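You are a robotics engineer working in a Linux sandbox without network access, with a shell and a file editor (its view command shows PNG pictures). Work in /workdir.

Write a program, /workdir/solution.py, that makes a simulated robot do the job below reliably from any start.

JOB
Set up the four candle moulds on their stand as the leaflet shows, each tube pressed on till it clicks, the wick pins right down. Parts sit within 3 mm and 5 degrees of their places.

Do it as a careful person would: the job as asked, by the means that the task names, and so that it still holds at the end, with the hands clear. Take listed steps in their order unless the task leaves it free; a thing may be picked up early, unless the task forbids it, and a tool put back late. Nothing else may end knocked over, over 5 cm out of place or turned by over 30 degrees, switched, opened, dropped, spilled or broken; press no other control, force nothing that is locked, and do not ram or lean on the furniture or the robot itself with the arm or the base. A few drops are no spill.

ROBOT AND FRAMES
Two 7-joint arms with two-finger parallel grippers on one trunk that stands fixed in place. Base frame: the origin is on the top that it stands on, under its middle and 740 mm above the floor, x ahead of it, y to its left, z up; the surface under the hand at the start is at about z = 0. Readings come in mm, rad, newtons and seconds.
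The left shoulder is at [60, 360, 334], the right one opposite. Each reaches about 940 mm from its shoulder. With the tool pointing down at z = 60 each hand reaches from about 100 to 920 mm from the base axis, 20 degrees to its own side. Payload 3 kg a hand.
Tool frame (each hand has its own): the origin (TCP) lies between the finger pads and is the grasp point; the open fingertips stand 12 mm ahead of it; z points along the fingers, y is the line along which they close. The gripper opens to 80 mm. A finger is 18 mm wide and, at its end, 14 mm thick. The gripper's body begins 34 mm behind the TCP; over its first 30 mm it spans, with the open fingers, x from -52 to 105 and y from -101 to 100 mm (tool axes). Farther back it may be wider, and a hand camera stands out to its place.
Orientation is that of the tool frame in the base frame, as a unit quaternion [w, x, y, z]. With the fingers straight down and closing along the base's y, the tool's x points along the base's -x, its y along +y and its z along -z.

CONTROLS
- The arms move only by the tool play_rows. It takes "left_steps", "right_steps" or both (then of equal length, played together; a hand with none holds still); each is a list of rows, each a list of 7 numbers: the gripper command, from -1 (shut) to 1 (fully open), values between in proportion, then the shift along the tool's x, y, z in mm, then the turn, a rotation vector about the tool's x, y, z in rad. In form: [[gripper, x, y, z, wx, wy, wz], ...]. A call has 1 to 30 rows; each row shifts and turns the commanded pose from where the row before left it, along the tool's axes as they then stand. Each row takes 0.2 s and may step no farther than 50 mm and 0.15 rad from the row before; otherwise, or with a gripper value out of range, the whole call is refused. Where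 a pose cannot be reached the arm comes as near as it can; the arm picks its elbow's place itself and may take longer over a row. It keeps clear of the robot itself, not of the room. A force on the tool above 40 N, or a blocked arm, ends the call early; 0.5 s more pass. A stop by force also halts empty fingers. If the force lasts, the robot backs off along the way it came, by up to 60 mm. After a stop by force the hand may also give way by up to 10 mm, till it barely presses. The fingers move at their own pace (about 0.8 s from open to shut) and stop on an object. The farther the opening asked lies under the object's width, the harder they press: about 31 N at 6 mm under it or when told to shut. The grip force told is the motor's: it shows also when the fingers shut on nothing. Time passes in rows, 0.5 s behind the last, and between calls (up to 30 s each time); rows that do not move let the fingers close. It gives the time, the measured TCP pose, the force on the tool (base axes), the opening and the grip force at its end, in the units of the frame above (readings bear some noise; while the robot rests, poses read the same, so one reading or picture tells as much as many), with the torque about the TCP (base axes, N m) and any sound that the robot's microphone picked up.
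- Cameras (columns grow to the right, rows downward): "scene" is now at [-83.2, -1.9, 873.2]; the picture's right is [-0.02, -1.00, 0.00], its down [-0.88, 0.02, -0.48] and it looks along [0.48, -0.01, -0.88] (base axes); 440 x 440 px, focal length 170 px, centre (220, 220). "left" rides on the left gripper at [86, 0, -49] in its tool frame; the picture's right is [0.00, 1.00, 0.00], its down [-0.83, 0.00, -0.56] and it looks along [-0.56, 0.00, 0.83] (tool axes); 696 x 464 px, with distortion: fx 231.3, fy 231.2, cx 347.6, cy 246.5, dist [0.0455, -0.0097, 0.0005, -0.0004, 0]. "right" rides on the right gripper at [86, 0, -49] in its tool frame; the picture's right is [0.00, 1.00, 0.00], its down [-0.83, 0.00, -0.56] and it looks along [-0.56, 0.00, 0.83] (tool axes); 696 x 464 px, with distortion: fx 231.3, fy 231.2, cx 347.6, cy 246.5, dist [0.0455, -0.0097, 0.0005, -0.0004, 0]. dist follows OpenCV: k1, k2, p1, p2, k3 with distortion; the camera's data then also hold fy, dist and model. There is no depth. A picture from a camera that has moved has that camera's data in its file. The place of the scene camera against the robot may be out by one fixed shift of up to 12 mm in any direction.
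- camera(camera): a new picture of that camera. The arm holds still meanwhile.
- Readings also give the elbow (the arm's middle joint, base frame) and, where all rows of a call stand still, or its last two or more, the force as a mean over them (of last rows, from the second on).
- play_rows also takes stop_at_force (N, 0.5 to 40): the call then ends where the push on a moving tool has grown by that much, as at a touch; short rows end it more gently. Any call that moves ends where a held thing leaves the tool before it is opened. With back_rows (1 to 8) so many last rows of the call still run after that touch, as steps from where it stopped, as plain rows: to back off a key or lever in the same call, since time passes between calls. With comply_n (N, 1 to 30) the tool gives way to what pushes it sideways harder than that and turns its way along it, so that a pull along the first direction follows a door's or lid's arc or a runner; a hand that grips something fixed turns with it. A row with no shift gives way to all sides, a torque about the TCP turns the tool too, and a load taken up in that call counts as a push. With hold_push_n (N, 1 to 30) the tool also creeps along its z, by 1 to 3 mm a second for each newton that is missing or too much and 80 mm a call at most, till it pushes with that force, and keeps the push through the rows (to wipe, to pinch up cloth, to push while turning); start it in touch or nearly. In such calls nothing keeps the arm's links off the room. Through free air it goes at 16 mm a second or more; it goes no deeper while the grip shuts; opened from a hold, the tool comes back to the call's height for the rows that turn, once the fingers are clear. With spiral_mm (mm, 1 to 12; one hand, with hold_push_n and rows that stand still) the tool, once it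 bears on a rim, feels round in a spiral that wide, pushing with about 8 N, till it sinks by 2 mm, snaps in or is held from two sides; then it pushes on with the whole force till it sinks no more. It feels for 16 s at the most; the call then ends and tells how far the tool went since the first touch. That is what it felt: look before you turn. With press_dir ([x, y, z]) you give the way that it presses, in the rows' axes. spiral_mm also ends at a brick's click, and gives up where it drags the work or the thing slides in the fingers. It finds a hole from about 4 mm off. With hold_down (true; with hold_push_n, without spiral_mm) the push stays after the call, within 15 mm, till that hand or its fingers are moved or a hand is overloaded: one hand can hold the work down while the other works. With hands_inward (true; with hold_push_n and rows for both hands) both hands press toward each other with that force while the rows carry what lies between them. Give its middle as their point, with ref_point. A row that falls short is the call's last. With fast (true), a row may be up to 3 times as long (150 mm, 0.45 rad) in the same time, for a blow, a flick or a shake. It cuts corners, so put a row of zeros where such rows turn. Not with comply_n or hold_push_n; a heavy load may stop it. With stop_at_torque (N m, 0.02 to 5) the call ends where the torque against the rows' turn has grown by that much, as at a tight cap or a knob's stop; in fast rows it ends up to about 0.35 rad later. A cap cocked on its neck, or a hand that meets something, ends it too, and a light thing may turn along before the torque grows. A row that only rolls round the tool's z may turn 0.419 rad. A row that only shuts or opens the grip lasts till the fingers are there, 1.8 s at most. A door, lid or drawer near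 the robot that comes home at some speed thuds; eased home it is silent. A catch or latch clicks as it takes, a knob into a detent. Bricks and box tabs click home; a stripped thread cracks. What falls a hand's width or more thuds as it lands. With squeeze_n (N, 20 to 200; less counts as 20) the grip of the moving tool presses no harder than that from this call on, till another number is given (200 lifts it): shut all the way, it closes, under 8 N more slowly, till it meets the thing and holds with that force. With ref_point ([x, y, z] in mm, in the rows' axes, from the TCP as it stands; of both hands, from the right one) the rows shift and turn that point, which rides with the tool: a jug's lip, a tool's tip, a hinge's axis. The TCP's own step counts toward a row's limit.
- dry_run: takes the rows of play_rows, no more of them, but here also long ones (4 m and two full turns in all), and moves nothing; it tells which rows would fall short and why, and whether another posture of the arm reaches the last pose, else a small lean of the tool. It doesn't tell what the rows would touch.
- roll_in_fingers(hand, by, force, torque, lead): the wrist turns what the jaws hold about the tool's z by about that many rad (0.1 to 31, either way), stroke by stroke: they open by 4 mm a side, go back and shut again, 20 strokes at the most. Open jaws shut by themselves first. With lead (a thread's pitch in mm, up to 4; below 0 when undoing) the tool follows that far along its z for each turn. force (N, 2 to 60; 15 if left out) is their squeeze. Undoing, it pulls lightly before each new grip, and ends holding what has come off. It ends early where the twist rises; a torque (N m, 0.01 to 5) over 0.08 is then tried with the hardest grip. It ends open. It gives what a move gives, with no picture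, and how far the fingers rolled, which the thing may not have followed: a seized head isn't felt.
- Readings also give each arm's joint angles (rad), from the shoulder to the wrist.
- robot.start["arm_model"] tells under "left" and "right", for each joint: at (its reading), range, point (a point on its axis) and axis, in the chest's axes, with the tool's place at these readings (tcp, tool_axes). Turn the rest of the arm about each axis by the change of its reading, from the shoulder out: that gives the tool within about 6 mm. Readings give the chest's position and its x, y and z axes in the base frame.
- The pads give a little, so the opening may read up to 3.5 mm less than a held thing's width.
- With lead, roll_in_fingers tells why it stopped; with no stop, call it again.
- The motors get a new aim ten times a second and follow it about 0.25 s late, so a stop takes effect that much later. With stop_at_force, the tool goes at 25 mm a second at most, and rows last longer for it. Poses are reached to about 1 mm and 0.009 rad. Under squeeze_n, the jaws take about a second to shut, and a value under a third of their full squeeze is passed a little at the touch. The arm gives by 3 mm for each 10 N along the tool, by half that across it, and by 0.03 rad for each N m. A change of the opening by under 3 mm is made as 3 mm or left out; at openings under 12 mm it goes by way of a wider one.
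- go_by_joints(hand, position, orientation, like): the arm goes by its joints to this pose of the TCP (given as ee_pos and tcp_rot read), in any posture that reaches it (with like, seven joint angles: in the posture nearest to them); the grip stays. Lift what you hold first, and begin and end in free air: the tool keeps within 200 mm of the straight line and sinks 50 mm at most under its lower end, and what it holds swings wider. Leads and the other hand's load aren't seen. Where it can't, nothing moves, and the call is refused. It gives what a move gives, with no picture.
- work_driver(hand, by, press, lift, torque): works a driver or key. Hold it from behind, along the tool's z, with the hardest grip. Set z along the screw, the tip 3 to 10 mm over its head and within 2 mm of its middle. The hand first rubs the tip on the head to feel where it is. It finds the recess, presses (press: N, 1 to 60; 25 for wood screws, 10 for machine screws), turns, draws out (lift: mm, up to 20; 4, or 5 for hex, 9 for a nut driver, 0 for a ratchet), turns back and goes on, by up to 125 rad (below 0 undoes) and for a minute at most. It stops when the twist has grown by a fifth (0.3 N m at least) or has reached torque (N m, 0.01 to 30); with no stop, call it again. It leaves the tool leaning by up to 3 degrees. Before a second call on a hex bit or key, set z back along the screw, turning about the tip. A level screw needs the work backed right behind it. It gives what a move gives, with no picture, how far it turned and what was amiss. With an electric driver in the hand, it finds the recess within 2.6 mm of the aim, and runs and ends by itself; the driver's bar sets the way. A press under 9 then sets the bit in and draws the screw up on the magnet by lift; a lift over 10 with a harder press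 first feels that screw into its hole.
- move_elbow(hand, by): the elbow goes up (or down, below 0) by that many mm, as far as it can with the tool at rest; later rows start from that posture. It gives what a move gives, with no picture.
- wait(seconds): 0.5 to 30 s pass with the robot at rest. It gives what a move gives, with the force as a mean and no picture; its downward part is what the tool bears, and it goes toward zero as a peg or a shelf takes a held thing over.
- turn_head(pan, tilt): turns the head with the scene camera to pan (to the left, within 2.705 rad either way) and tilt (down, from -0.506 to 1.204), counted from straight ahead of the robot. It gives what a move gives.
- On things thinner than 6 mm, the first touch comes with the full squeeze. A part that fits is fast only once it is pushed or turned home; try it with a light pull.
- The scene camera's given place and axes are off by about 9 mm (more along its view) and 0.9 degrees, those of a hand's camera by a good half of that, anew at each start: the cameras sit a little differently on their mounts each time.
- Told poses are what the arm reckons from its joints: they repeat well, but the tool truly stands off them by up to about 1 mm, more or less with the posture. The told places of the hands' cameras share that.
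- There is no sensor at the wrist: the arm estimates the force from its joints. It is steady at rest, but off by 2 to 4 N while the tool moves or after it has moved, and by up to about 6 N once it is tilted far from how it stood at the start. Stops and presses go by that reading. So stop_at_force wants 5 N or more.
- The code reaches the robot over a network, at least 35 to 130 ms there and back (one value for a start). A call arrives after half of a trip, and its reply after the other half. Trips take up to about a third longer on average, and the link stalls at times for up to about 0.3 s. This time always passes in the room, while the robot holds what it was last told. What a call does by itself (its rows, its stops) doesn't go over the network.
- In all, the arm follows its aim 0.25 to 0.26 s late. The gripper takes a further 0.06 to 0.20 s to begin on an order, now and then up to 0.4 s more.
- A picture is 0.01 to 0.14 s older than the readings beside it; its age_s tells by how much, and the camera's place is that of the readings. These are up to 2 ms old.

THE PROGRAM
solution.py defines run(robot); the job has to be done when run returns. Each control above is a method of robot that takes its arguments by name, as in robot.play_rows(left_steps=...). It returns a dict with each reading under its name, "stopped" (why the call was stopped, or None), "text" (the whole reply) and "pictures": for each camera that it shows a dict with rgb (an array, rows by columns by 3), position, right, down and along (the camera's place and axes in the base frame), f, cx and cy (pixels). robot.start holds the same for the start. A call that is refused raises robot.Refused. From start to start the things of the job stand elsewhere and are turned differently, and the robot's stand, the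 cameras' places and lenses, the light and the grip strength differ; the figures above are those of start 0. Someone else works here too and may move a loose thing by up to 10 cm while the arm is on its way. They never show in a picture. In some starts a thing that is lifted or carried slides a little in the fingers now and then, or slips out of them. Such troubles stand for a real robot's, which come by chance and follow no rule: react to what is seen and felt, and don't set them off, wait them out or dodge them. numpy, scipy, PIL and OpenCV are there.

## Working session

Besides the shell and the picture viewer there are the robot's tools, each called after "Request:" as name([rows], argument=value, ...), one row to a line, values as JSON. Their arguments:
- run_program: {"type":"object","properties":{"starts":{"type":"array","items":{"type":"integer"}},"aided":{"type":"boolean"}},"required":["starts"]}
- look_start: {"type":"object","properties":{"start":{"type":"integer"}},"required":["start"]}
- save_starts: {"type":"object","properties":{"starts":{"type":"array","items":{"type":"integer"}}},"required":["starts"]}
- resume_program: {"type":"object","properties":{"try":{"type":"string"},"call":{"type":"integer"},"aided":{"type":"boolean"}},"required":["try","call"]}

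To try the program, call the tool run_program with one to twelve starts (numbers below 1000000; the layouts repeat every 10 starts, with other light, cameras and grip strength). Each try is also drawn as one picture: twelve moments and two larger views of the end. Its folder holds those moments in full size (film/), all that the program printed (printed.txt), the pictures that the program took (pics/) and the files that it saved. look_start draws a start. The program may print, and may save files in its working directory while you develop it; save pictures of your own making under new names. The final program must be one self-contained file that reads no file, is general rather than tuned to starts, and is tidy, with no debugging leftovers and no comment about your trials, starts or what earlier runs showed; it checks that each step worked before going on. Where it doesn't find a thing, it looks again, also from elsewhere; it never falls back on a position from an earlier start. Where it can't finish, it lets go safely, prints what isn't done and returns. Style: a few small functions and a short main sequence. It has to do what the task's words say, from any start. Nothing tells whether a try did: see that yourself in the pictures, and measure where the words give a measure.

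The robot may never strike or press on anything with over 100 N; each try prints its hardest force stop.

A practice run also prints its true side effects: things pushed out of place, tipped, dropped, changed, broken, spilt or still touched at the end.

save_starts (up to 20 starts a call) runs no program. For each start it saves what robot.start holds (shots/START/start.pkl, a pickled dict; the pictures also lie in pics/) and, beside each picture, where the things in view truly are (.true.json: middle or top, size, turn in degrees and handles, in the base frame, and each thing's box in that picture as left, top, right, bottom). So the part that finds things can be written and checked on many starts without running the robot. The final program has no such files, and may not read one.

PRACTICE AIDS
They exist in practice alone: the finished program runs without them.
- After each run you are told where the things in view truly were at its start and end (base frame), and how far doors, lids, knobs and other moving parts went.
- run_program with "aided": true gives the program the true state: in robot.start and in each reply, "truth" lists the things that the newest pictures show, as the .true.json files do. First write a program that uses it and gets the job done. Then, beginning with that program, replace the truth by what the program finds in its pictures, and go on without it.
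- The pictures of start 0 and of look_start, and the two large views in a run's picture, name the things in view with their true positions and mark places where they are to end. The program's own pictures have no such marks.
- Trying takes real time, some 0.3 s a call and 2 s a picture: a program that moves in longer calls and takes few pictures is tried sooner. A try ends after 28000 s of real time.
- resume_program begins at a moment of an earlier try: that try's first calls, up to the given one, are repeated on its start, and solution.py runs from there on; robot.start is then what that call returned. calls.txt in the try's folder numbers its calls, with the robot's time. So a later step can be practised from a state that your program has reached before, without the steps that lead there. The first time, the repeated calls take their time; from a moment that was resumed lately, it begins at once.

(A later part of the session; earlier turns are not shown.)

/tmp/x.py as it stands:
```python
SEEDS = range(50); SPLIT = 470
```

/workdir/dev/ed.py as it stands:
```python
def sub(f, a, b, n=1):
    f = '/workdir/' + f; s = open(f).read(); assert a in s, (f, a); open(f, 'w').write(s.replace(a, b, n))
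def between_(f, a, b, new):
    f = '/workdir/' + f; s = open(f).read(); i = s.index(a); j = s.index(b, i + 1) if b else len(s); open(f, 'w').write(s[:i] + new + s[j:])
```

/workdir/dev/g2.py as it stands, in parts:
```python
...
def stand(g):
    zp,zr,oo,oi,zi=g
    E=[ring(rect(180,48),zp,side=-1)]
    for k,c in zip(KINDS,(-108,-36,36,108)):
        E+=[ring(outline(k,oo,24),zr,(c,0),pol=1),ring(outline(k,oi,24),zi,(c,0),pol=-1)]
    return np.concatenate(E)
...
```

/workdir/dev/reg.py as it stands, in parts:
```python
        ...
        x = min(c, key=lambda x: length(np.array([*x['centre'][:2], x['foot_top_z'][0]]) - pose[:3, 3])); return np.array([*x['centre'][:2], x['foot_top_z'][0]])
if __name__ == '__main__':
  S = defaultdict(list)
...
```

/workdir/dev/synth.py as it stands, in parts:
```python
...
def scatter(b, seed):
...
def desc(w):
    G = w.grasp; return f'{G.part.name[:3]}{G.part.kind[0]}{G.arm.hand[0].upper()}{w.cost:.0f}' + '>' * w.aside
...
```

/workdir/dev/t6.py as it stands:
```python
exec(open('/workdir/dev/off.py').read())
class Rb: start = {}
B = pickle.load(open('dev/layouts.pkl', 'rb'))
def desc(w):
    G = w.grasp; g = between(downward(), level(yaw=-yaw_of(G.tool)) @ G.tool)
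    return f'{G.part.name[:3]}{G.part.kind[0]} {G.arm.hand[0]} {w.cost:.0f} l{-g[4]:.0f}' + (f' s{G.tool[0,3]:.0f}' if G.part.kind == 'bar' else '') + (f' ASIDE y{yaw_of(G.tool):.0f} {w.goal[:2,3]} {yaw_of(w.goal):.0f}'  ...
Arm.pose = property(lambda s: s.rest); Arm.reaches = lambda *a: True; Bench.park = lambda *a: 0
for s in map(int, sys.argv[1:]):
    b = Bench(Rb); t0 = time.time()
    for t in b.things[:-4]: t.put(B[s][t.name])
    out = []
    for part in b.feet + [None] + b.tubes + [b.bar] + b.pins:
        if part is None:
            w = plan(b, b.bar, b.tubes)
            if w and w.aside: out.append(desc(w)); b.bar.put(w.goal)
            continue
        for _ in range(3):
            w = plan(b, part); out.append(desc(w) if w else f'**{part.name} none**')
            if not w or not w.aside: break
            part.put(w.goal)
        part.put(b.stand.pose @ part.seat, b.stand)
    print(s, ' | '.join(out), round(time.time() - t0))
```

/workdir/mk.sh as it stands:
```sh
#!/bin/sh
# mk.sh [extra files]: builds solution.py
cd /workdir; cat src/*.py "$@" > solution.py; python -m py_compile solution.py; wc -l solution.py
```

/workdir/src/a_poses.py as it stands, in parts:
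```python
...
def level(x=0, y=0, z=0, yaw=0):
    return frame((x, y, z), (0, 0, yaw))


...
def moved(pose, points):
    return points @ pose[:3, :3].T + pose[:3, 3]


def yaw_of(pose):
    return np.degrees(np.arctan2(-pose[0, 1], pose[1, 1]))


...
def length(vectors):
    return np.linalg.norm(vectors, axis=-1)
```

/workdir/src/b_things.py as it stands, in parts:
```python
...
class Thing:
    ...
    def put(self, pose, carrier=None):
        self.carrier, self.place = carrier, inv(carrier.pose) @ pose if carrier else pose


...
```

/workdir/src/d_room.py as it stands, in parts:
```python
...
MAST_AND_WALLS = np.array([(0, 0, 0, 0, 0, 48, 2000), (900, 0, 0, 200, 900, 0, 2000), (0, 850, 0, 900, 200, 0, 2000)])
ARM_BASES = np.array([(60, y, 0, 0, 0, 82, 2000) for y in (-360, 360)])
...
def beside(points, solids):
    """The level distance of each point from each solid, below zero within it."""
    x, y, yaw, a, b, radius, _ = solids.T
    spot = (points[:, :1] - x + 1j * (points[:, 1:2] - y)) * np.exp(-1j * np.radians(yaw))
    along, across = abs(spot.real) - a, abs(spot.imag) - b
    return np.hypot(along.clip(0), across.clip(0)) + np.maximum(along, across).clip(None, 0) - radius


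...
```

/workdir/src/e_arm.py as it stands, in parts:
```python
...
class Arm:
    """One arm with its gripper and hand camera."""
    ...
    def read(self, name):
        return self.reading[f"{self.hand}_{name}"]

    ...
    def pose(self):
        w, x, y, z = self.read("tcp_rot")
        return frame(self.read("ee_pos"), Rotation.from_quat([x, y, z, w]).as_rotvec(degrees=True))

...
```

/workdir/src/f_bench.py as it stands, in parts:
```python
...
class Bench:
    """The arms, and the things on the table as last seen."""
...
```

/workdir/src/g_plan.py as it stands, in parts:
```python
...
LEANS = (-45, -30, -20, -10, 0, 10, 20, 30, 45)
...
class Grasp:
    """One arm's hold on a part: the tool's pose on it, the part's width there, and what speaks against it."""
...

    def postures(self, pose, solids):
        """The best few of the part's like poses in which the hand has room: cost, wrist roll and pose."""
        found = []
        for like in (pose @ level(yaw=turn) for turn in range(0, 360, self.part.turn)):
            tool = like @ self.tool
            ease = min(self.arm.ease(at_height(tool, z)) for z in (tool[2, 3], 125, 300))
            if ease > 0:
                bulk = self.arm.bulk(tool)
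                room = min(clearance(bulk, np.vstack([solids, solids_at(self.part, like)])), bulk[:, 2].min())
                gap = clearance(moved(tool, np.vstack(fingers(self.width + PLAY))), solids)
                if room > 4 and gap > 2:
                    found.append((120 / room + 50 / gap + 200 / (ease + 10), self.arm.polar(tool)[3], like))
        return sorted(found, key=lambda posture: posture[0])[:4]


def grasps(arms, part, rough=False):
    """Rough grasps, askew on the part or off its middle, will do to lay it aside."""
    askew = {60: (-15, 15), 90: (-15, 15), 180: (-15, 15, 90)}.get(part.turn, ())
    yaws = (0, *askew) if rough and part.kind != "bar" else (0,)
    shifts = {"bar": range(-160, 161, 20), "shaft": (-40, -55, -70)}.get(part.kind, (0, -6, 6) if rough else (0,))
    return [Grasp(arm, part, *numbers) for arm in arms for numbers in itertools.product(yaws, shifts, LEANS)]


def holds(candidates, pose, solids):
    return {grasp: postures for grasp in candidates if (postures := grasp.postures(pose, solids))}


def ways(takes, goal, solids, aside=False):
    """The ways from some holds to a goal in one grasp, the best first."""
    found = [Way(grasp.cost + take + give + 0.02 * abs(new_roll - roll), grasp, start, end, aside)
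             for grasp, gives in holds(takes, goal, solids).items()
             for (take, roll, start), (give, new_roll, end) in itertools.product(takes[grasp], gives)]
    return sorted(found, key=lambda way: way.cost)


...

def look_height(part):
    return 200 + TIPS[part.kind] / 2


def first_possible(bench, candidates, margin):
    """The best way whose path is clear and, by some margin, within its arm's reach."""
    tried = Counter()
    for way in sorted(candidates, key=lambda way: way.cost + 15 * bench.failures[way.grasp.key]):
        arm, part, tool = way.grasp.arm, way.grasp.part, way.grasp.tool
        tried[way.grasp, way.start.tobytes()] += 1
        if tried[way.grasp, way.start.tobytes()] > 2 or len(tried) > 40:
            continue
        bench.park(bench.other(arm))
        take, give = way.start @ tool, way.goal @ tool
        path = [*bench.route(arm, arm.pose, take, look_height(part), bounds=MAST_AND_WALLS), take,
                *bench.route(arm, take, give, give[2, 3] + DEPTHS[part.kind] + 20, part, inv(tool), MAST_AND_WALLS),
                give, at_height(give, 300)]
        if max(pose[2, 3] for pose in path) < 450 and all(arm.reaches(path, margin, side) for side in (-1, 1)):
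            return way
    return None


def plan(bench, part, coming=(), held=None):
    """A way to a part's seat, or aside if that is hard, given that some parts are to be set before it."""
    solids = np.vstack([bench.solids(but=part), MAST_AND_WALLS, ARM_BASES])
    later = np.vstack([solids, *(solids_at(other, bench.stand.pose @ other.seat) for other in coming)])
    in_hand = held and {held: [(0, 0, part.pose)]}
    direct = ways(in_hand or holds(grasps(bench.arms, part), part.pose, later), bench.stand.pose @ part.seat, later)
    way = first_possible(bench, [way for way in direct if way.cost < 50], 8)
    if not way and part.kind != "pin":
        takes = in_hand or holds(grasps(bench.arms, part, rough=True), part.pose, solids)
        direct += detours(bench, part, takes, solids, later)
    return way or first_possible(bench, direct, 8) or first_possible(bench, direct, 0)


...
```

Request:
run_program(starts=[0,1], aided=true)

```text
start 0: the program ran to its end; ended at 1152 s after 1122 calls; force stops 0; side effects: none; picture: runs/028_start0/film.png
truly, at the start (base frame, mm): candle mould stand middle [322.0, 34.0, 70.0], turned -88.0 degrees; round foot middle [466.0, 178.0, 13.0], turned -63.0 degrees; square foot middle [297.0, 291.0, 13.0], turned -84.0 degrees; hexagonal foot middle [345.0, 366.0, 13.0], turned -77.0 degrees; oval foot middle [412.0, 369.0, 13.0], turned -86.0 degrees; wick bar middle [203.0, 129.0, 7.0], turned -95.0 degrees; wick pin middle [564.0, 365.0, 77.0], turned -122.0 degrees; wick pin middle [543.0, 331.0, 77.0], turned -122.0 degrees; wick pin middle [522.0, 296.0, 77.0], turned -122.0 degrees; wick pin middle [501.0, 262.0, 77.0], turned -122.0 degrees; round tube middle [192.0, -282.0, 40.0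], turned -105.0 degrees; square tube middle [365.0, -338.0, 40.0], turned -111.0 degrees; hexagonal tube middle [227.0, -177.0, 40.0], turned -87.0 degrees; oval tube middle [246.0, -287.0, 40.0], turned -84.0 degrees; leaflet middle [552.0, -106.0, 133.0], turned -89.0 degrees; pin block middle [531.0, 313.0, 25.0], turned -122.0 degrees
truly, at the end (base frame, mm): candle mould stand middle [322.0, 34.0, 70.0], turned -88.0 degrees; round foot middle [466.0, 178.0, 13.0], turned -63.0 degrees; square foot middle [297.0, 291.0, 13.0], turned -84.0 degrees; hexagonal foot middle [345.0, 366.0, 13.0], turned -77.0 degrees; oval foot middle [412.0, 369.0, 13.0], turned -86.0 degrees; wick bar middle [203.0, 129.0, 7.0], turned -95.0 degrees; wick pin middle [564.0, 365.0, 77.0], turned -122.0 degrees; wick pin middle [543.0, 331.0, 77.0], turned -122.0 degrees; wick pin middle [522.0, 296.0, 77.0], turned -122.0 degrees; wick pin middle [501.0, 262.0, 77.0], turned -122.0 degrees; round tube middle [192.0, -282.0, 40.0], turned -105.0 degrees; square tube middle [365.0, -338.0, 40.0], turned -111.0 degrees; hexagonal tube middle [227.0, -177.0, 40.0], turned -87.0 degrees; oval tube middle [246.0, -287.0, 40.0], turned -84.0 degrees; pin block middle [531.0, 313.0, 25.0], turned -122.0 degrees; square candle middle [660.0, -510.0, 41.0], turned -70.0 degrees

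start 1: the program ran to its end; ended at 1092 s after 1110 calls; force stops 0; side effects: none; picture: runs/028_start1/film.png
truly, at the start (base frame, mm): candle mould stand middle [301.0, 39.0, 70.0], turned -98.0 degrees; round foot middle [363.0, 272.0, 13.0], turned -105.0 degrees; hexagonal foot middle [352.0, 385.0, 13.0], turned -109.0 degrees; wick pin middle [471.0, 410.0, 77.0], turned -87.0 degrees; wick pin middle [473.0, 370.0, 77.0], turned -88.0 degrees; wick pin middle [475.0, 330.0, 77.0], turned -87.0 degrees; wick pin middle [477.0, 290.0, 77.0], turned -87.0 degrees; round tube middle [146.0, -242.0, 40.0], turned -71.0 degrees; square tube middle [452.0, -275.0, 40.0], turned -98.0 degrees; hexagonal tube middle [276.0, -227.0, 40.0], turned -103.0 degrees; oval tube middle [365.0, -220.0, 40.0], turned -113.0 degrees; leaflet middle [588.0, 21.0, 133.0], turned -76.0 degrees; pin block middle [473.0, 349.0, 25.0], turned -87.0 degrees
truly, at the end (base frame, mm): candle mould stand middle [301.0, 39.0, 70.0], turned -98.0 degrees; round foot middle [363.0, 272.0, 13.0], turned -105.0 degrees; hexagonal foot middle [352.0, 385.0, 13.0], turned -109.0 degrees; wick pin middle [471.0, 410.0, 77.0], turned -87.0 degrees; wick pin middle [473.0, 370.0, 77.0], turned -88.0 degrees; wick pin middle [475.0, 330.0, 77.0], turned -87.0 degrees; wick pin middle [477.0, 290.0, 77.0], turned -87.0 degrees; round tube middle [146.0, -242.0, 40.0], turned -71.0 degrees; square tube middle [452.0, -275.0, 40.0], turned -98.0 degrees; hexagonal tube middle [276.0, -227.0, 40.0], turned -103.0 degrees; oval tube middle [365.0, -220.0, 40.0], turned -113.0 degrees; pin block middle [473.0, 349.0, 25.0], turned -87.0 degrees; square candle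 middle [660.0, -510.0, 41.0], turned -70.0 degrees; hexagonal candle middle [660.0, -430.0, 41.0], turned -90.0 degrees
```

```bash
cd /workdir; cat runs/028_start*/synth.txt | wc -l; cat runs/028_start*/synth.txt | grep -c '\*\*'; cat runs/028_start*/synth.txt | grep '\*\*' | sort -n | cut -c1-330
```

```text
50
3
21 roufL29 squfR40 hexfR37 ovafL64 wicbL50> routL21 squtL24 hextL17 ovatL22 wicbL29 roupL29 squpL26 hexpL38 **[("oval mould's pin", 478.0, 220.0, -113.0)] 35
23 roufR28 squfL44 hexfL22 ovafL111> ovafL45 routL21 squtR15 hextL17 **[('oval tube', 175.0, -263.0, -103.0)] wicbR35 roupL28 squpL26 hexpL25 ovapL30 20
44 roufR32 squfR27 hexfL39 ovafL48 **[('wick bar', 184.0, 126.0, -91.0)] routL22 squtL22 hextL42 ovatR26 **[('wick bar', 184.0, 126.0, -91.0)] roupL31 squpL27 hexpL25 ovapL25 124
```

```bash
cd /workdir; cat > dev/t7.py <<'EOF'
exec(open('/workdir/dev/off.py').read()); exec(open('/workdir/dev/synth.py').read())
class Rb: start = {}
Arm.pose = property(lambda s: s.rest); Arm.reaches = lambda *a: True; Bench.park = lambda *a: 0
def state(seed, name):
    b = Bench(Rb); scatter(b, seed); part = next(p for p in b.parts if p.name == name)
    for p in b.feet + b.tubes + [b.bar] + b.pins:
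        if p is part or (part is b.bar and p.kind == 'tube'): break
        p.put(b.stand.pose @ p.seat, b.stand)
    return b, part
def draw(b, sc=0.8):
    im = np.full((int(700 * sc), int(1100 * sc), 3), 255, np.uint8)
    G = np.mgrid[0:700:1 / sc, -550:550:1 / sc].transpose(1, 2, 0)[:im.shape[0], :im.shape[1]]; P = G.reshape(-1, 2)
    S = np.vstack([b.solids(), MAST_AND_WALLS, ARM_BASES]); h = np.max((beside(P, S) < 0) * S[:, 6].clip(0, 270), axis=1).reshape(G.shape[:2])
    im[h > 0] = cv2.applyColorMap(np.uint8(h / 270 * 255), cv2.COLORMAP_JET)[h > 0]
    return im[::-1, ::-1]
if __name__ == '__main__':
  ims = []
  for seed, name in ((21, "oval mould's pin"), (23, 'oval tube'), (44, 'wick bar')):
    b, part = state(seed, name); ims.append(draw(b, 0.5))
    solids = np.vstack([b.solids(but=part), MAST_AND_WALLS, ARM_BASES])
    for rough in (False, True):
        takes = holds(grasps(b.arms, part, rough), part.pose, solids)
        print(seed, name, rough, len(takes), [(g.arm.hand[0], *g.key[2:], round(p[0][0])) for g, p in takes.items()][:14])
    fin = holds(grasps(b.arms, part), b.stand.pose @ part.seat, solids); print(' finals', len(fin), [(g.arm.hand[0], *g.key[2:]) for g in fin][:20])
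    w = plan(b, part); print(' plan', w and desc(w), 'stand', b.stand.pose[:2, 3], yaw_of(b.stand.pose), 'leaflet', b.leaflet.pose[:2, 3], yaw_of(b.leaflet.pose))
  cv2.imwrite('v/t7.png', np.hstack(ims))
EOF
python dev/t7.py
```

```text
21 oval mould's pin False 0 []
21 oval mould's pin True 42 [('l', 15, 0, -45, 12), ('l', 15, 0, -30, 24), ('l', 15, 0, 30, 22), ('l', 15, 0, 45, 11), ('l', 15, -6, -45, 16), ('l', 15, -6, 20, 28), ('l', 15, -6, 30, 13), ('l', 15, -6, 45, 9), ('l', 15, 6, -45, 10), ('l', 15, 6, -30, 15), ('l', 15, 6, -20, 30), ('l', 15, 6, 45, 14), ('l', 90, 0, -45, 16), ('l', 90, 0, 10, 23)]
 finals 18 [('l', 0, 0, -45), ('l', 0, 0, -30), ('l', 0, 0, -20), ('l', 0, 0, -10), ('l', 0, 0, 0), ('l', 0, 0, 10), ('l', 0, 0, 20), ('l', 0, 0, 30), ('l', 0, 0, 45), ('r', 0, 0, -45), ('r', 0, 0, -30), ('r', 0, 0, -20), ('r', 0, 0, -10), ('r', 0, 0, 0), ('r', 0, 0, 10), ('r', 0, 0, 20), ('r', 0, 0, 30), ('r', 0, 0, 45)]
 plan None stand [320.3   31.35] -85.8039761918315 leaflet [554.86 -34.62] -70.76757191102189
23 oval tube False 5 [('l', 0, 0, 20, 15), ('l', 0, 0, 30, 13), ('l', 0, 0, 45, 18), ('r', 0, 0, -45, 27), ('r', 0, 0, 45, 27)]
23 oval tube True 50 [('l', 0, 0, 20, 15), ('l', 0, 0, 30, 13), ('l', 0, 0, 45, 18), ('l', 0, -6, 20, 13), ('l', 0, -6, 30, 13), ('l', 0, -6, 45, 15), ('l', 0, 6, 20, 19), ('l', 0, 6, 30, 14), ('l', 0, 6, 45, 30), ('l', -15, 0, 20, 13), ('l', -15, 0, 30, 13), ('l', -15, 0, 45, 18), ('l', -15, -6, 20, 12), ('l', -15, -6, 30, 13)]
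 finals 9 [('l', 0, 0, 10), ('l', 0, 0, 20), ('r', 0, 0, -30), ('r', 0, 0, -20), ('r', 0, 0, -10), ('r', 0, 0, 0), ('r', 0, 0, 10), ('r', 0, 0, 20), ('r', 0, 0, 30)]
 plan ovatL54 stand [312.45  33.49] -97.42711551364728 leaflet [556.76 -30.66] -75.86171576139358
44 wick bar False 2 [('r', 0, -140, -20, 36), ('r', 0, 140, 20, 36)]
44 wick bar True 2 [('r', 0, -140, -20, 36), ('r', 0, 140, 20, 36)]
 finals 224 [('l', 0, -160, -30), ('l', 0, -160, -20), ('l', 0, -160, -10), ('l', 0, -160, 0), ('l', 0, -160, 10), ('l', 0, -160, 20), ('l', 0, -160, 30), ('l', 0, -140, -30), ('l', 0, -140, -20), ('l', 0, -140, -10), ('l', 0, -140, 0), ('l', 0, -140, 10), ('l', 0, -140, 20), ('l', 0, -140, 30), ('l', 0, -140, 45), ('l', 0, -120, -30), ('l', 0, -120, -20), ('l', 0, -120, -10), ('l', 0, -120, 0), ('l', 0, -120, 10)]
 plan wicbR106 stand [261.03  10.49] -91.88458544357738 leaflet [ 622.63 -116.59] -75.70825305772914
```

View /workdir/v/t7.png

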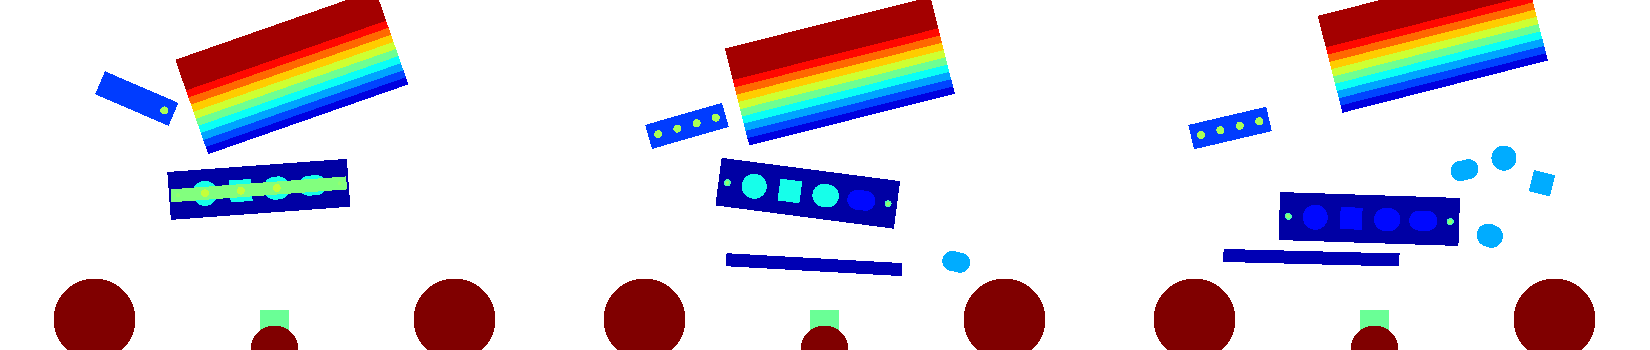

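```bash
cd /workdir; python - <<'EOF'
exec(open('dev/ed.py').read())
sub('src/g_plan.py', '''    def postures(self, pose, solids):
        """The best few of the part's like poses in which the hand has room: cost, wrist roll and pose."""
        found = []
        for like in (pose @ level(yaw=turn) for turn in range(0, 360, self.part.turn)):''',
'''    def postures(self, pose, solids, turn):
        """The best few of the part's like poses in which the hand has room: cost, wrist roll and pose."""
        found = []
        for like in (pose @ level(yaw=yaw) for yaw in range(0, 360, turn or self.part.turn)):''')
sub('src/g_plan.py', '''def holds(candidates, pose, solids):
    return {grasp: postures for grasp in candidates if (postures := grasp.postures(pose, solids))}''',
'''def holds(candidates, pose, solids, turn=None):
    return {grasp: postures for grasp in candidates if (postures := grasp.postures(pose, solids, turn))}''')
between_('src/g_plan.py', '''    found = []
    for spot in sorted''', 'def look_height', '''    found = {}
    for spot in sorted(spots, key=lambda spot: length(spot[:2, 3] - part.pose[:2, 3])):
        if takes and len(found) < 15 and beside(moved(spot, part.edges[:, :3]), solids).min() > 20:
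            onward = ways(finals, spot, later)
            there = onward and ways(takes, spot, solids, aside=True)
            if there:
                found[spot.tobytes()] = [way._replace(cost=way.cost + onward[0].cost) for way in there]
    return sum(found.values(), [])


''')
sub('src/g_plan.py', 'len(tried) > 40', 'len(tried) > 80')
sub('src/g_plan.py', '''    direct = ways(in_hand or holds(grasps(bench.arms, part), part.pose, later), bench.stand.pose @ part.seat, later)
''', '''    takes = in_hand or holds(grasps(bench.arms, part), part.pose, later, turn=15 if part.kind == "pin" else None)
    direct = ways(takes, bench.stand.pose @ part.seat, later)
''')
EOF
echo 'SEEDS = [21, 23, 44] + list(range(50, 107)); SPLIT = 470' > /tmp/x.py; ./mk.sh dev/synth.py /tmp/x.py; python dev/t6.py 0 4 8
```

```text
1227 solution.py
0 rouf r 41 l-30 | squf r 40 l10 | hexf l 26 l-10 | ovaf l 47 l20 | wicb r 59 l-0 s0 ASIDE y-0 [200. 200.] 45 | rout l 35 l20 | squt r 21 l-10 | hext l 18 l-0 | ovat l 33 l10 | wicb r 30 l-0 s-40 | roup l 28 l-0 | squp l 26 l-0 | hexp l 26 l-0 | ovap l 26 l-0 24
4 rouf r 27 l-10 | squf r 44 l20 | hexf l 30 l10 | ovaf r 116 l20 ASIDE y90 [360. 360.] 45 | ovaf l 46 l20 | wicb l 89 l-0 s-80 ASIDE y-0 [440.  80.] -90 | rout l 43 l30 | squt r 15 l-0 | hext l 18 l-0 | ovat r 23 l-0 | wicb r 34 l-0 s40 | roup l 31 l-10 | squp l 27 l-0 | hexp l 26 l-0 | ovap l 25 l-0 26
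8 rouf r 27 l10 | squf r 22 l-0 | hexf l 30 l-0 | ovaf r 120 l20 ASIDE y90 [400. 160.] 45 | ovaf l 47 l20 | rout l 27 l-20 | squt l 21 l-10 | hext l 22 l-0 | ovat l 36 l10 | wicb l 63 l-20 s-100 | roup l 31 l-10 | squp l 26 l-0 | hexp l 25 l-0 | ovap l 25 l-0 54
```

```bash
cd /workdir; python - <<'EOF'
exec(open('dev/ed.py').read())
sub('src/g_plan.py', '    found = {}\n', '    found = []\n')
sub('src/g_plan.py', 'found[spot.tobytes()] = [way._replace(cost=way.cost + onward[0].cost) for way in there]', 'found.append([way._replace(cost=way.cost + onward[0].cost) for way in there])')
sub('src/g_plan.py', 'sum(found.values(), [])', 'sum(found, [])')
EOF
./mk.sh dev/synth.py /tmp/x.py
```

```text
1227 solution.py
```

Request:
run_program(starts=[0,1], aided=true)

```text
start 0: the program ran to its end; ended at 1161 s after 1515 calls; force stops 0; side effects: none; picture: runs/029_start0/film.png
truly, at the start (base frame, mm): candle mould stand middle [322.0, 34.0, 70.0], turned -88.0 degrees; round foot middle [466.0, 178.0, 13.0], turned -63.0 degrees; square foot middle [297.0, 291.0, 13.0], turned -84.0 degrees; hexagonal foot middle [345.0, 366.0, 13.0], turned -77.0 degrees; oval foot middle [412.0, 369.0, 13.0], turned -86.0 degrees; wick bar middle [203.0, 129.0, 7.0], turned -95.0 degrees; wick pin middle [564.0, 365.0, 77.0], turned -122.0 degrees; wick pin middle [543.0, 331.0, 77.0], turned -122.0 degrees; wick pin middle [522.0, 296.0, 77.0], turned -122.0 degrees; wick pin middle [501.0, 262.0, 77.0], turned -122.0 degrees; round tube middle [192.0, -282.0, 40.0], turned -105.0 degrees; square tube middle [365.0, -338.0, 40.0], turned -111.0 degrees; hexagonal tube middle [227.0, -177.0, 40.0], turned -87.0 degrees; oval tube middle [246.0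, -287.0, 40.0], turned -84.0 degrees; leaflet middle [552.0, -106.0, 133.0], turned -89.0 degrees; pin block middle [531.0, 313.0, 25.0], turned -122.0 degrees
truly, at the end (base frame, mm): candle mould stand middle [322.0, 34.0, 70.0], turned -88.0 degrees; round foot middle [466.0, 178.0, 13.0], turned -63.0 degrees; square foot middle [297.0, 291.0, 13.0], turned -84.0 degrees; hexagonal foot middle [345.0, 366.0, 13.0], turned -77.0 degrees; oval foot middle [412.0, 369.0, 13.0], turned -86.0 degrees; wick bar middle [203.0, 129.0, 7.0], turned -95.0 degrees; wick pin middle [564.0, 365.0, 77.0], turned -122.0 degrees; wick pin middle [543.0, 331.0, 77.0], turned -122.0 degrees; wick pin middle [522.0, 296.0, 77.0], turned -122.0 degrees; wick pin middle [501.0, 262.0, 77.0], turned -122.0 degrees; round tube middle [192.0, -282.0, 40.0], turned -105.0 degrees; square tube middle [365.0, -338.0, 40.0], turned -111.0 degrees; hexagonal tube middle [227.0, -177.0, 40.0], turned -87.0 degrees; oval tube middle [246.0, -287.0, 40.0], turned -84.0 degrees; pin block middle [531.0, 313.0, 25.0], turned -122.0 degrees; square candle middle [660.0, -510.0, 41.0], turned -70.0 degrees

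start 1: the program ran to its end; ended at 979 s after 1669 calls; force stops 0; side effects: none; picture: runs/029_start1/film.png
truly, at the start (base frame, mm): candle mould stand middle [301.0, 39.0, 70.0], turned -98.0 degrees; round foot middle [363.0, 272.0, 13.0], turned -105.0 degrees; hexagonal foot middle [352.0, 385.0, 13.0], turned -109.0 degrees; wick pin middle [471.0, 410.0, 77.0], turned -87.0 degrees; wick pin middle [473.0, 370.0, 77.0], turned -88.0 degrees; wick pin middle [475.0, 330.0, 77.0], turned -87.0 degrees; wick pin middle [477.0, 290.0, 77.0], turned -87.0 degrees; round tube middle [146.0, -242.0, 40.0], turned -71.0 degrees; square tube middle [452.0, -275.0, 40.0], turned -98.0 degrees; hexagonal tube middle [276.0, -227.0, 40.0], turned -103.0 degrees; oval tube middle [365.0, -220.0, 40.0], turned -113.0 degrees; leaflet middle [588.0, 21.0, 133.0], turned -76.0 degrees; pin block middle [473.0, 349.0, 25.0], turned -87.0 degrees
truly, at the end (base frame, mm): candle mould stand middle [301.0, 39.0, 70.0], turned -98.0 degrees; round foot middle [363.0, 272.0, 13.0], turned -105.0 degrees; hexagonal foot middle [352.0, 385.0, 13.0], turned -109.0 degrees; wick pin middle [471.0, 410.0, 77.0], turned -87.0 degrees; wick pin middle [473.0, 370.0, 77.0], turned -88.0 degrees; wick pin middle [475.0, 330.0, 77.0], turned -87.0 degrees; wick pin middle [477.0, 290.0, 77.0], turned -87.0 degrees; round tube middle [146.0, -242.0, 40.0], turned -71.0 degrees; square tube middle [452.0, -275.0, 40.0], turned -98.0 degrees; hexagonal tube middle [276.0, -227.0, 40.0], turned -103.0 degrees; oval tube middle [365.0, -220.0, 40.0], turned -113.0 degrees; pin block middle [473.0, 349.0, 25.0], turned -87.0 degrees; square candle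 middle [660.0, -510.0, 41.0], turned -70.0 degrees; hexagonal candle middle [660.0, -430.0, 41.0], turned -90.0 degrees
```

```bash
cd /workdir; cat runs/029_start*/synth.txt | wc -l; cat runs/029_start*/synth.txt | grep '\*\*\|^2[13] ' | sort -n | cut -c1-330; cat runs/029_start*/synth.txt | tr ' ' '\n' | grep -o '^[a-z]\{4\}[LR][0-9]\{3\}>\?' | sort | tr '\n' ' '
```

```text
60
21 roufL29 squfR40 hexfR37 ovafL64 wicbL50> routL21 squtL24 hextL17 ovatL22 wicbL29 roupL29 squpL26 hexpL25 ovapL35 35
23 roufR28 squfL44 hexfL22 ovafL111> ovafL45 routL21 squtR15 hextL17 ovatL70> ovatL25 wicbR35 roupL28 squpL26 hexpL25 ovapL30 21
44 roufR32 squfR27 hexfL39 ovafL48 **[('wick bar', 184.0, 126.0, -91.0)] routL22 squtL22 hextL42 ovatR26 **[('wick bar', 184.0, 126.0, -91.0)] roupL31 squpL27 hexpL25 ovapL24 100
53 roufR29 squfR20 hexfR27 **[('oval foot', 235.0, 274.0, -95.0)] wicbL68> routL30 squtR17 hextL21 ovatL22 wicbR16 roupL33 squpL27 hexpL25 ovapL24 38
62 roufR27 squfR41 hexfL63 **[('oval foot', 448.0, 262.0, -69.0)] routL22 squtL36 hextR18 ovatR26 wicbL31 roupL30 squpL26 hexpL25 ovapL23 13
82 roufR32 hexfR92> hexfL32 ovafR86> ovafL31 **[('square foot', 342.0, 271.0, -72.0)] routL26 squtL22 hextL32 ovatR23 wicbL44 roupL27 squpL25 hexpL24 ovapL23 18
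91 roufL44 squfR28 hexfL27 **[('oval foot', 202.0, 272.0, -92.0)] wicbR71> routR25 squtR15 hextL16 ovatL58 wicbR28 roupL34 squpL28 hexpL26 ovapL24 32
ovafL101> ovafL105> ovafL111> ovafL112> ovafL116> ovafR101> ovafR101> ovafR101> ovafR103> ovafR106> ovafR108> ovafR111> ovafR112> ovafR130> ovatR105> roufR103> wicbL109> 
```

```bash
cd /workdir; cat > /tmp/t.py <<'EOF'
__name__ = 'x'; exec(open('/workdir/dev/t7.py').read())
ims = []
for seed, name in ((53, 'oval foot'), (62, 'oval foot'), (82, 'square foot'), (91, 'oval foot')):
    b = Bench(Rb); scatter(b, seed); part = next(p for p in b.parts if p.name == name)
    for p in b.feet:
        if p is not part: p.put(b.stand.pose @ p.seat, b.stand)
    ims.append(draw(b, 0.7)[:, :600])
    solids = np.vstack([b.solids(but=part), MAST_AND_WALLS, ARM_BASES])
    for rough in (False, True):
        takes = holds(grasps(b.arms, part, rough), part.pose, solids)
        print(seed, name, rough, len(takes), [(g.arm.hand[0], *g.key[2:], round(p[0][0])) for g, p in takes.items()][:10])
    fin = holds(grasps(b.arms, part), b.stand.pose @ part.seat, solids); print(' finals', len(fin), [(g.arm.hand[0], *g.key[2:]) for g in fin][:20])
    w = plan(b, part); print(' plan', w and desc(w), 'stand', b.stand.pose[:2, 3], yaw_of(b.stand.pose), 'leaflet', b.leaflet.pose[:2, 3], yaw_of(b.leaflet.pose))
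cv2.imwrite('v/t7.png', np.vstack([np.hstack(ims[:2]), np.hstack(ims[2:])]))
EOF
python /tmp/t.py
```

```text
53 oval foot False 2 [('r', 0, 0, -10, 30), ('r', 0, 0, 10, 30)]
53 oval foot True 12 [('r', 0, 0, -10, 30), ('r', 0, 0, 10, 30), ('r', 0, -6, -10, 25), ('r', 0, 6, 10, 25), ('r', -15, 0, -20, 32), ('r', -15, 0, -10, 48), ('r', -15, 0, 10, 48), ('r', -15, 0, 20, 32), ('r', -15, -6, -20, 31), ('r', -15, -6, 20, 34)]
 finals 2 [('l', 0, 0, 20), ('r', 0, 0, 20)]
 plan ovafR89> stand [251.    38.13] -93.37745617698009 leaflet [ 619.85 -126.66] -83.3425343955823
62 oval foot False 0 []
62 oval foot True 0 []
 finals 1 [('l', 0, 0, 20)]
 plan None stand [304.84  39.87] -84.38605231324055 leaflet [570.16 -23.68] -72.95708963126947
82 square foot False 0 []
82 square foot True 0 []
 finals 16 [('l', 0, 0, -45), ('l', 0, 0, -30), ('l', 0, 0, -20), ('l', 0, 0, -10), ('l', 0, 0, 0), ('l', 0, 0, 10), ('l', 0, 0, 20), ('l', 0, 0, 30), ('r', 0, 0, -45), ('r', 0, 0, -30), ('r', 0, 0, -20), ('r', 0, 0, -10), ('r', 0, 0, 0), ('r', 0, 0, 10), ('r', 0, 0, 20), ('r', 0, 0, 30)]
 plan None stand [339.79  46.29] -95.6462720132812 leaflet [623.47 -73.5 ] -72.43712340633778
91 oval foot False 0 []
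91 oval foot True 0 []
 finals 1 [('l', 0, 0, 20)]
 plan None stand [275.48  49.62] -83.61370162523649 leaflet [570.52   1.1 ] -73.8153887059798
```

View /workdir/v/t7.png

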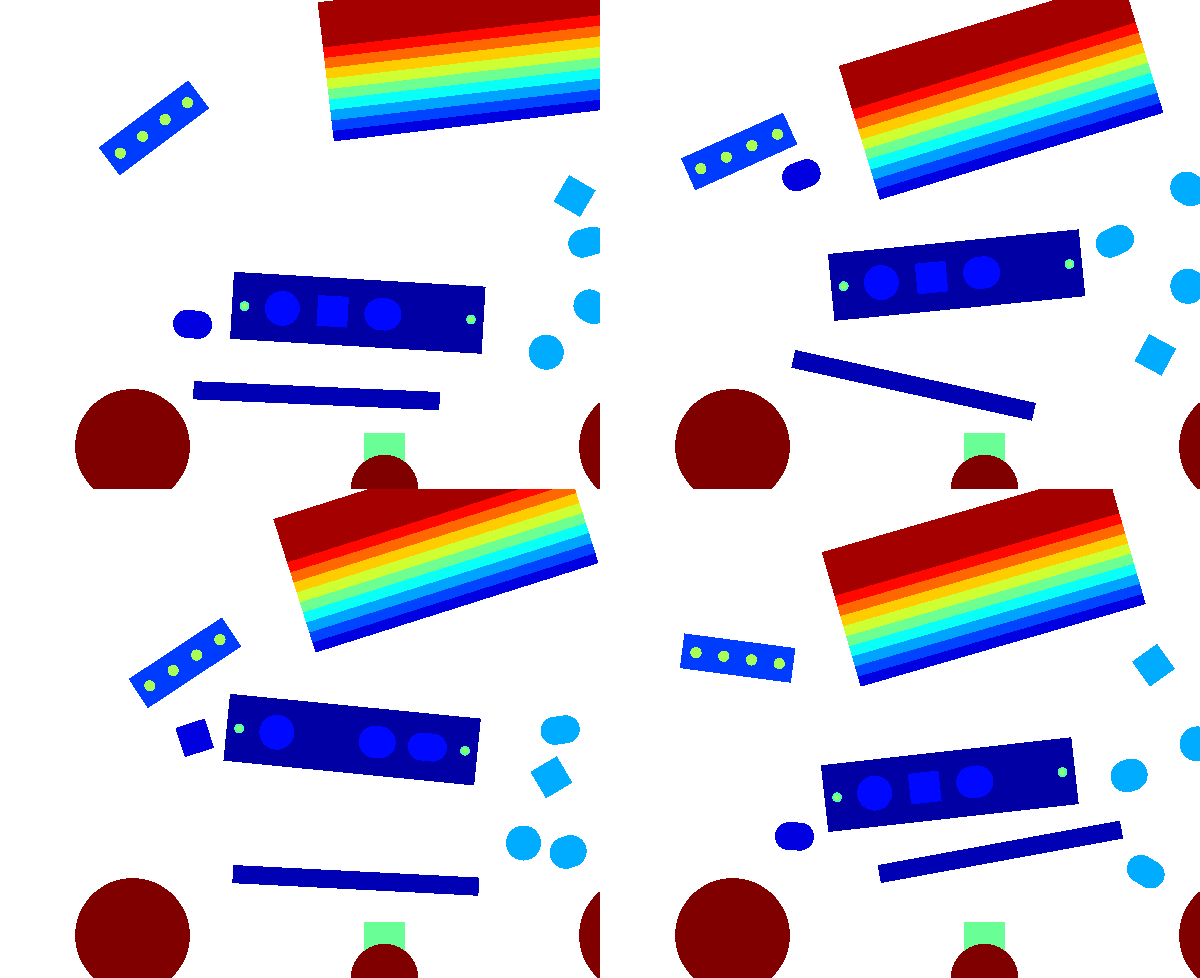

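```bash
cd /workdir; cat > /tmp/t.py <<'EOF'
__name__ = 'x'; exec(open('/workdir/dev/t7.py').read())
for seed, name in ((53, 'oval foot'), (62, 'oval foot'), (82, 'square foot'), (91, 'oval foot')):
    b = Bench(Rb); scatter(b, seed); part = next(p for p in b.parts if p.name == name)
    for p in b.feet:
        if p is not part: p.put(b.stand.pose @ p.seat, b.stand)
    solids = np.vstack([b.solids(but=part), MAST_AND_WALLS, ARM_BASES])
    for shifts in ((0,), (-6, 6), (-12, 12)):
        G = [Grasp(a, part, y, s, l) for a in b.arms for y in range(0, part.turn, 15) for s in shifts for l in LEANS + (-55,)]
        takes = holds(G, part.pose, solids)
        print(seed, name, shifts, len(takes), sorted([(round(p[0][0]), g.arm.hand[0], *g.key[2:]) for g, p in takes.items()])[:9])
EOF
python /tmp/t.py
```

```text
53 oval foot (0,) 22 [(18, 'r', 135, 0, -20), (18, 'r', 135, 0, 20), (19, 'r', 135, 0, -30), (20, 'r', 150, 0, -20), (20, 'r', 150, 0, 20), (23, 'l', 120, 0, -45), (25, 'r', 60, 0, 10), (25, 'r', 135, 0, 30), (28, 'l', 135, 0, -45)]
53 oval foot (-6, 6) 34 [(14, 'r', 135, -6, -20), (14, 'r', 135, 6, 20), (18, 'l', 120, -6, -45), (19, 'r', 45, 6, 10), (19, 'r', 135, -6, -30), (19, 'r', 150, -6, 20), (19, 'r', 150, 6, -20), (20, 'r', 60, 6, 10), (20, 'r', 135, 6, -30)]
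53 oval foot (-12, 12) 34 [(12, 'r', 135, -12, -20), (12, 'r', 135, 12, 20), (16, 'l', 120, -12, -45), (16, 'r', 45, 12, 10), (17, 'r', 60, 12, 10), (20, 'r', 150, -12, 20), (20, 'r', 150, 12, -20), (22, 'l', 135, -12, -45), (22, 'r', 60, -12, -10)]
62 oval foot (0,) 1 [(33, 'l', 135, 0, 0)]
62 oval foot (-6, 6) 1 [(35, 'l', 135, -6, 0)]
62 oval foot (-12, 12) 13 [(22, 'r', 75, -12, 20), (23, 'l', 90, -12, 0), (26, 'l', 75, -12, 10), (26, 'l', 90, -12, 10), (26, 'r', 75, -12, 10), (26, 'r', 90, -12, 10), (28, 'l', 120, -12, 0), (31, 'l', 90, -12, 20), (40, 'l', 135, -12, 0)]
82 square foot (0,) 4 [(23, 'r', 30, 0, -10), (29, 'l', 30, 0, -10), (31, 'r', 60, 0, 0), (32, 'r', 45, 0, 0)]
82 square foot (-6, 6) 9 [(21, 'r', 45, -6, 0), (22, 'r', 45, 6, 0), (28, 'r', 30, 6, -10), (29, 'r', 30, 6, 0), (31, 'l', 30, 6, -10), (31, 'r', 60, -6, 0), (34, 'r', 30, -6, -10), (34, 'r', 60, 6, 0), (43, 'l', 30, -6, -10)]
82 square foot (-12, 12) 28 [(18, 'r', 30, 12, 0), (21, 'r', 45, -12, -10), (25, 'r', 45, -12, 20), (25, 'r', 45, 12, -20), (25, 'r', 60, -12, 20), (25, 'r', 60, 12, -20), (26, 'r', 45, 12, -10), (27, 'r', 45, -12, 10), (28, 'r', 30, 12, -10)]
91 oval foot (0,) 1 [(31, 'r', 75, 0, 10)]
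91 oval foot (-6, 6) 3 [(37, 'r', 75, -6, 10), (38, 'r', 60, 6, 10), (43, 'r', 30, -6, 10)]
91 oval foot (-12, 12) 1 [(47, 'r', 15, -12, 10)]
```

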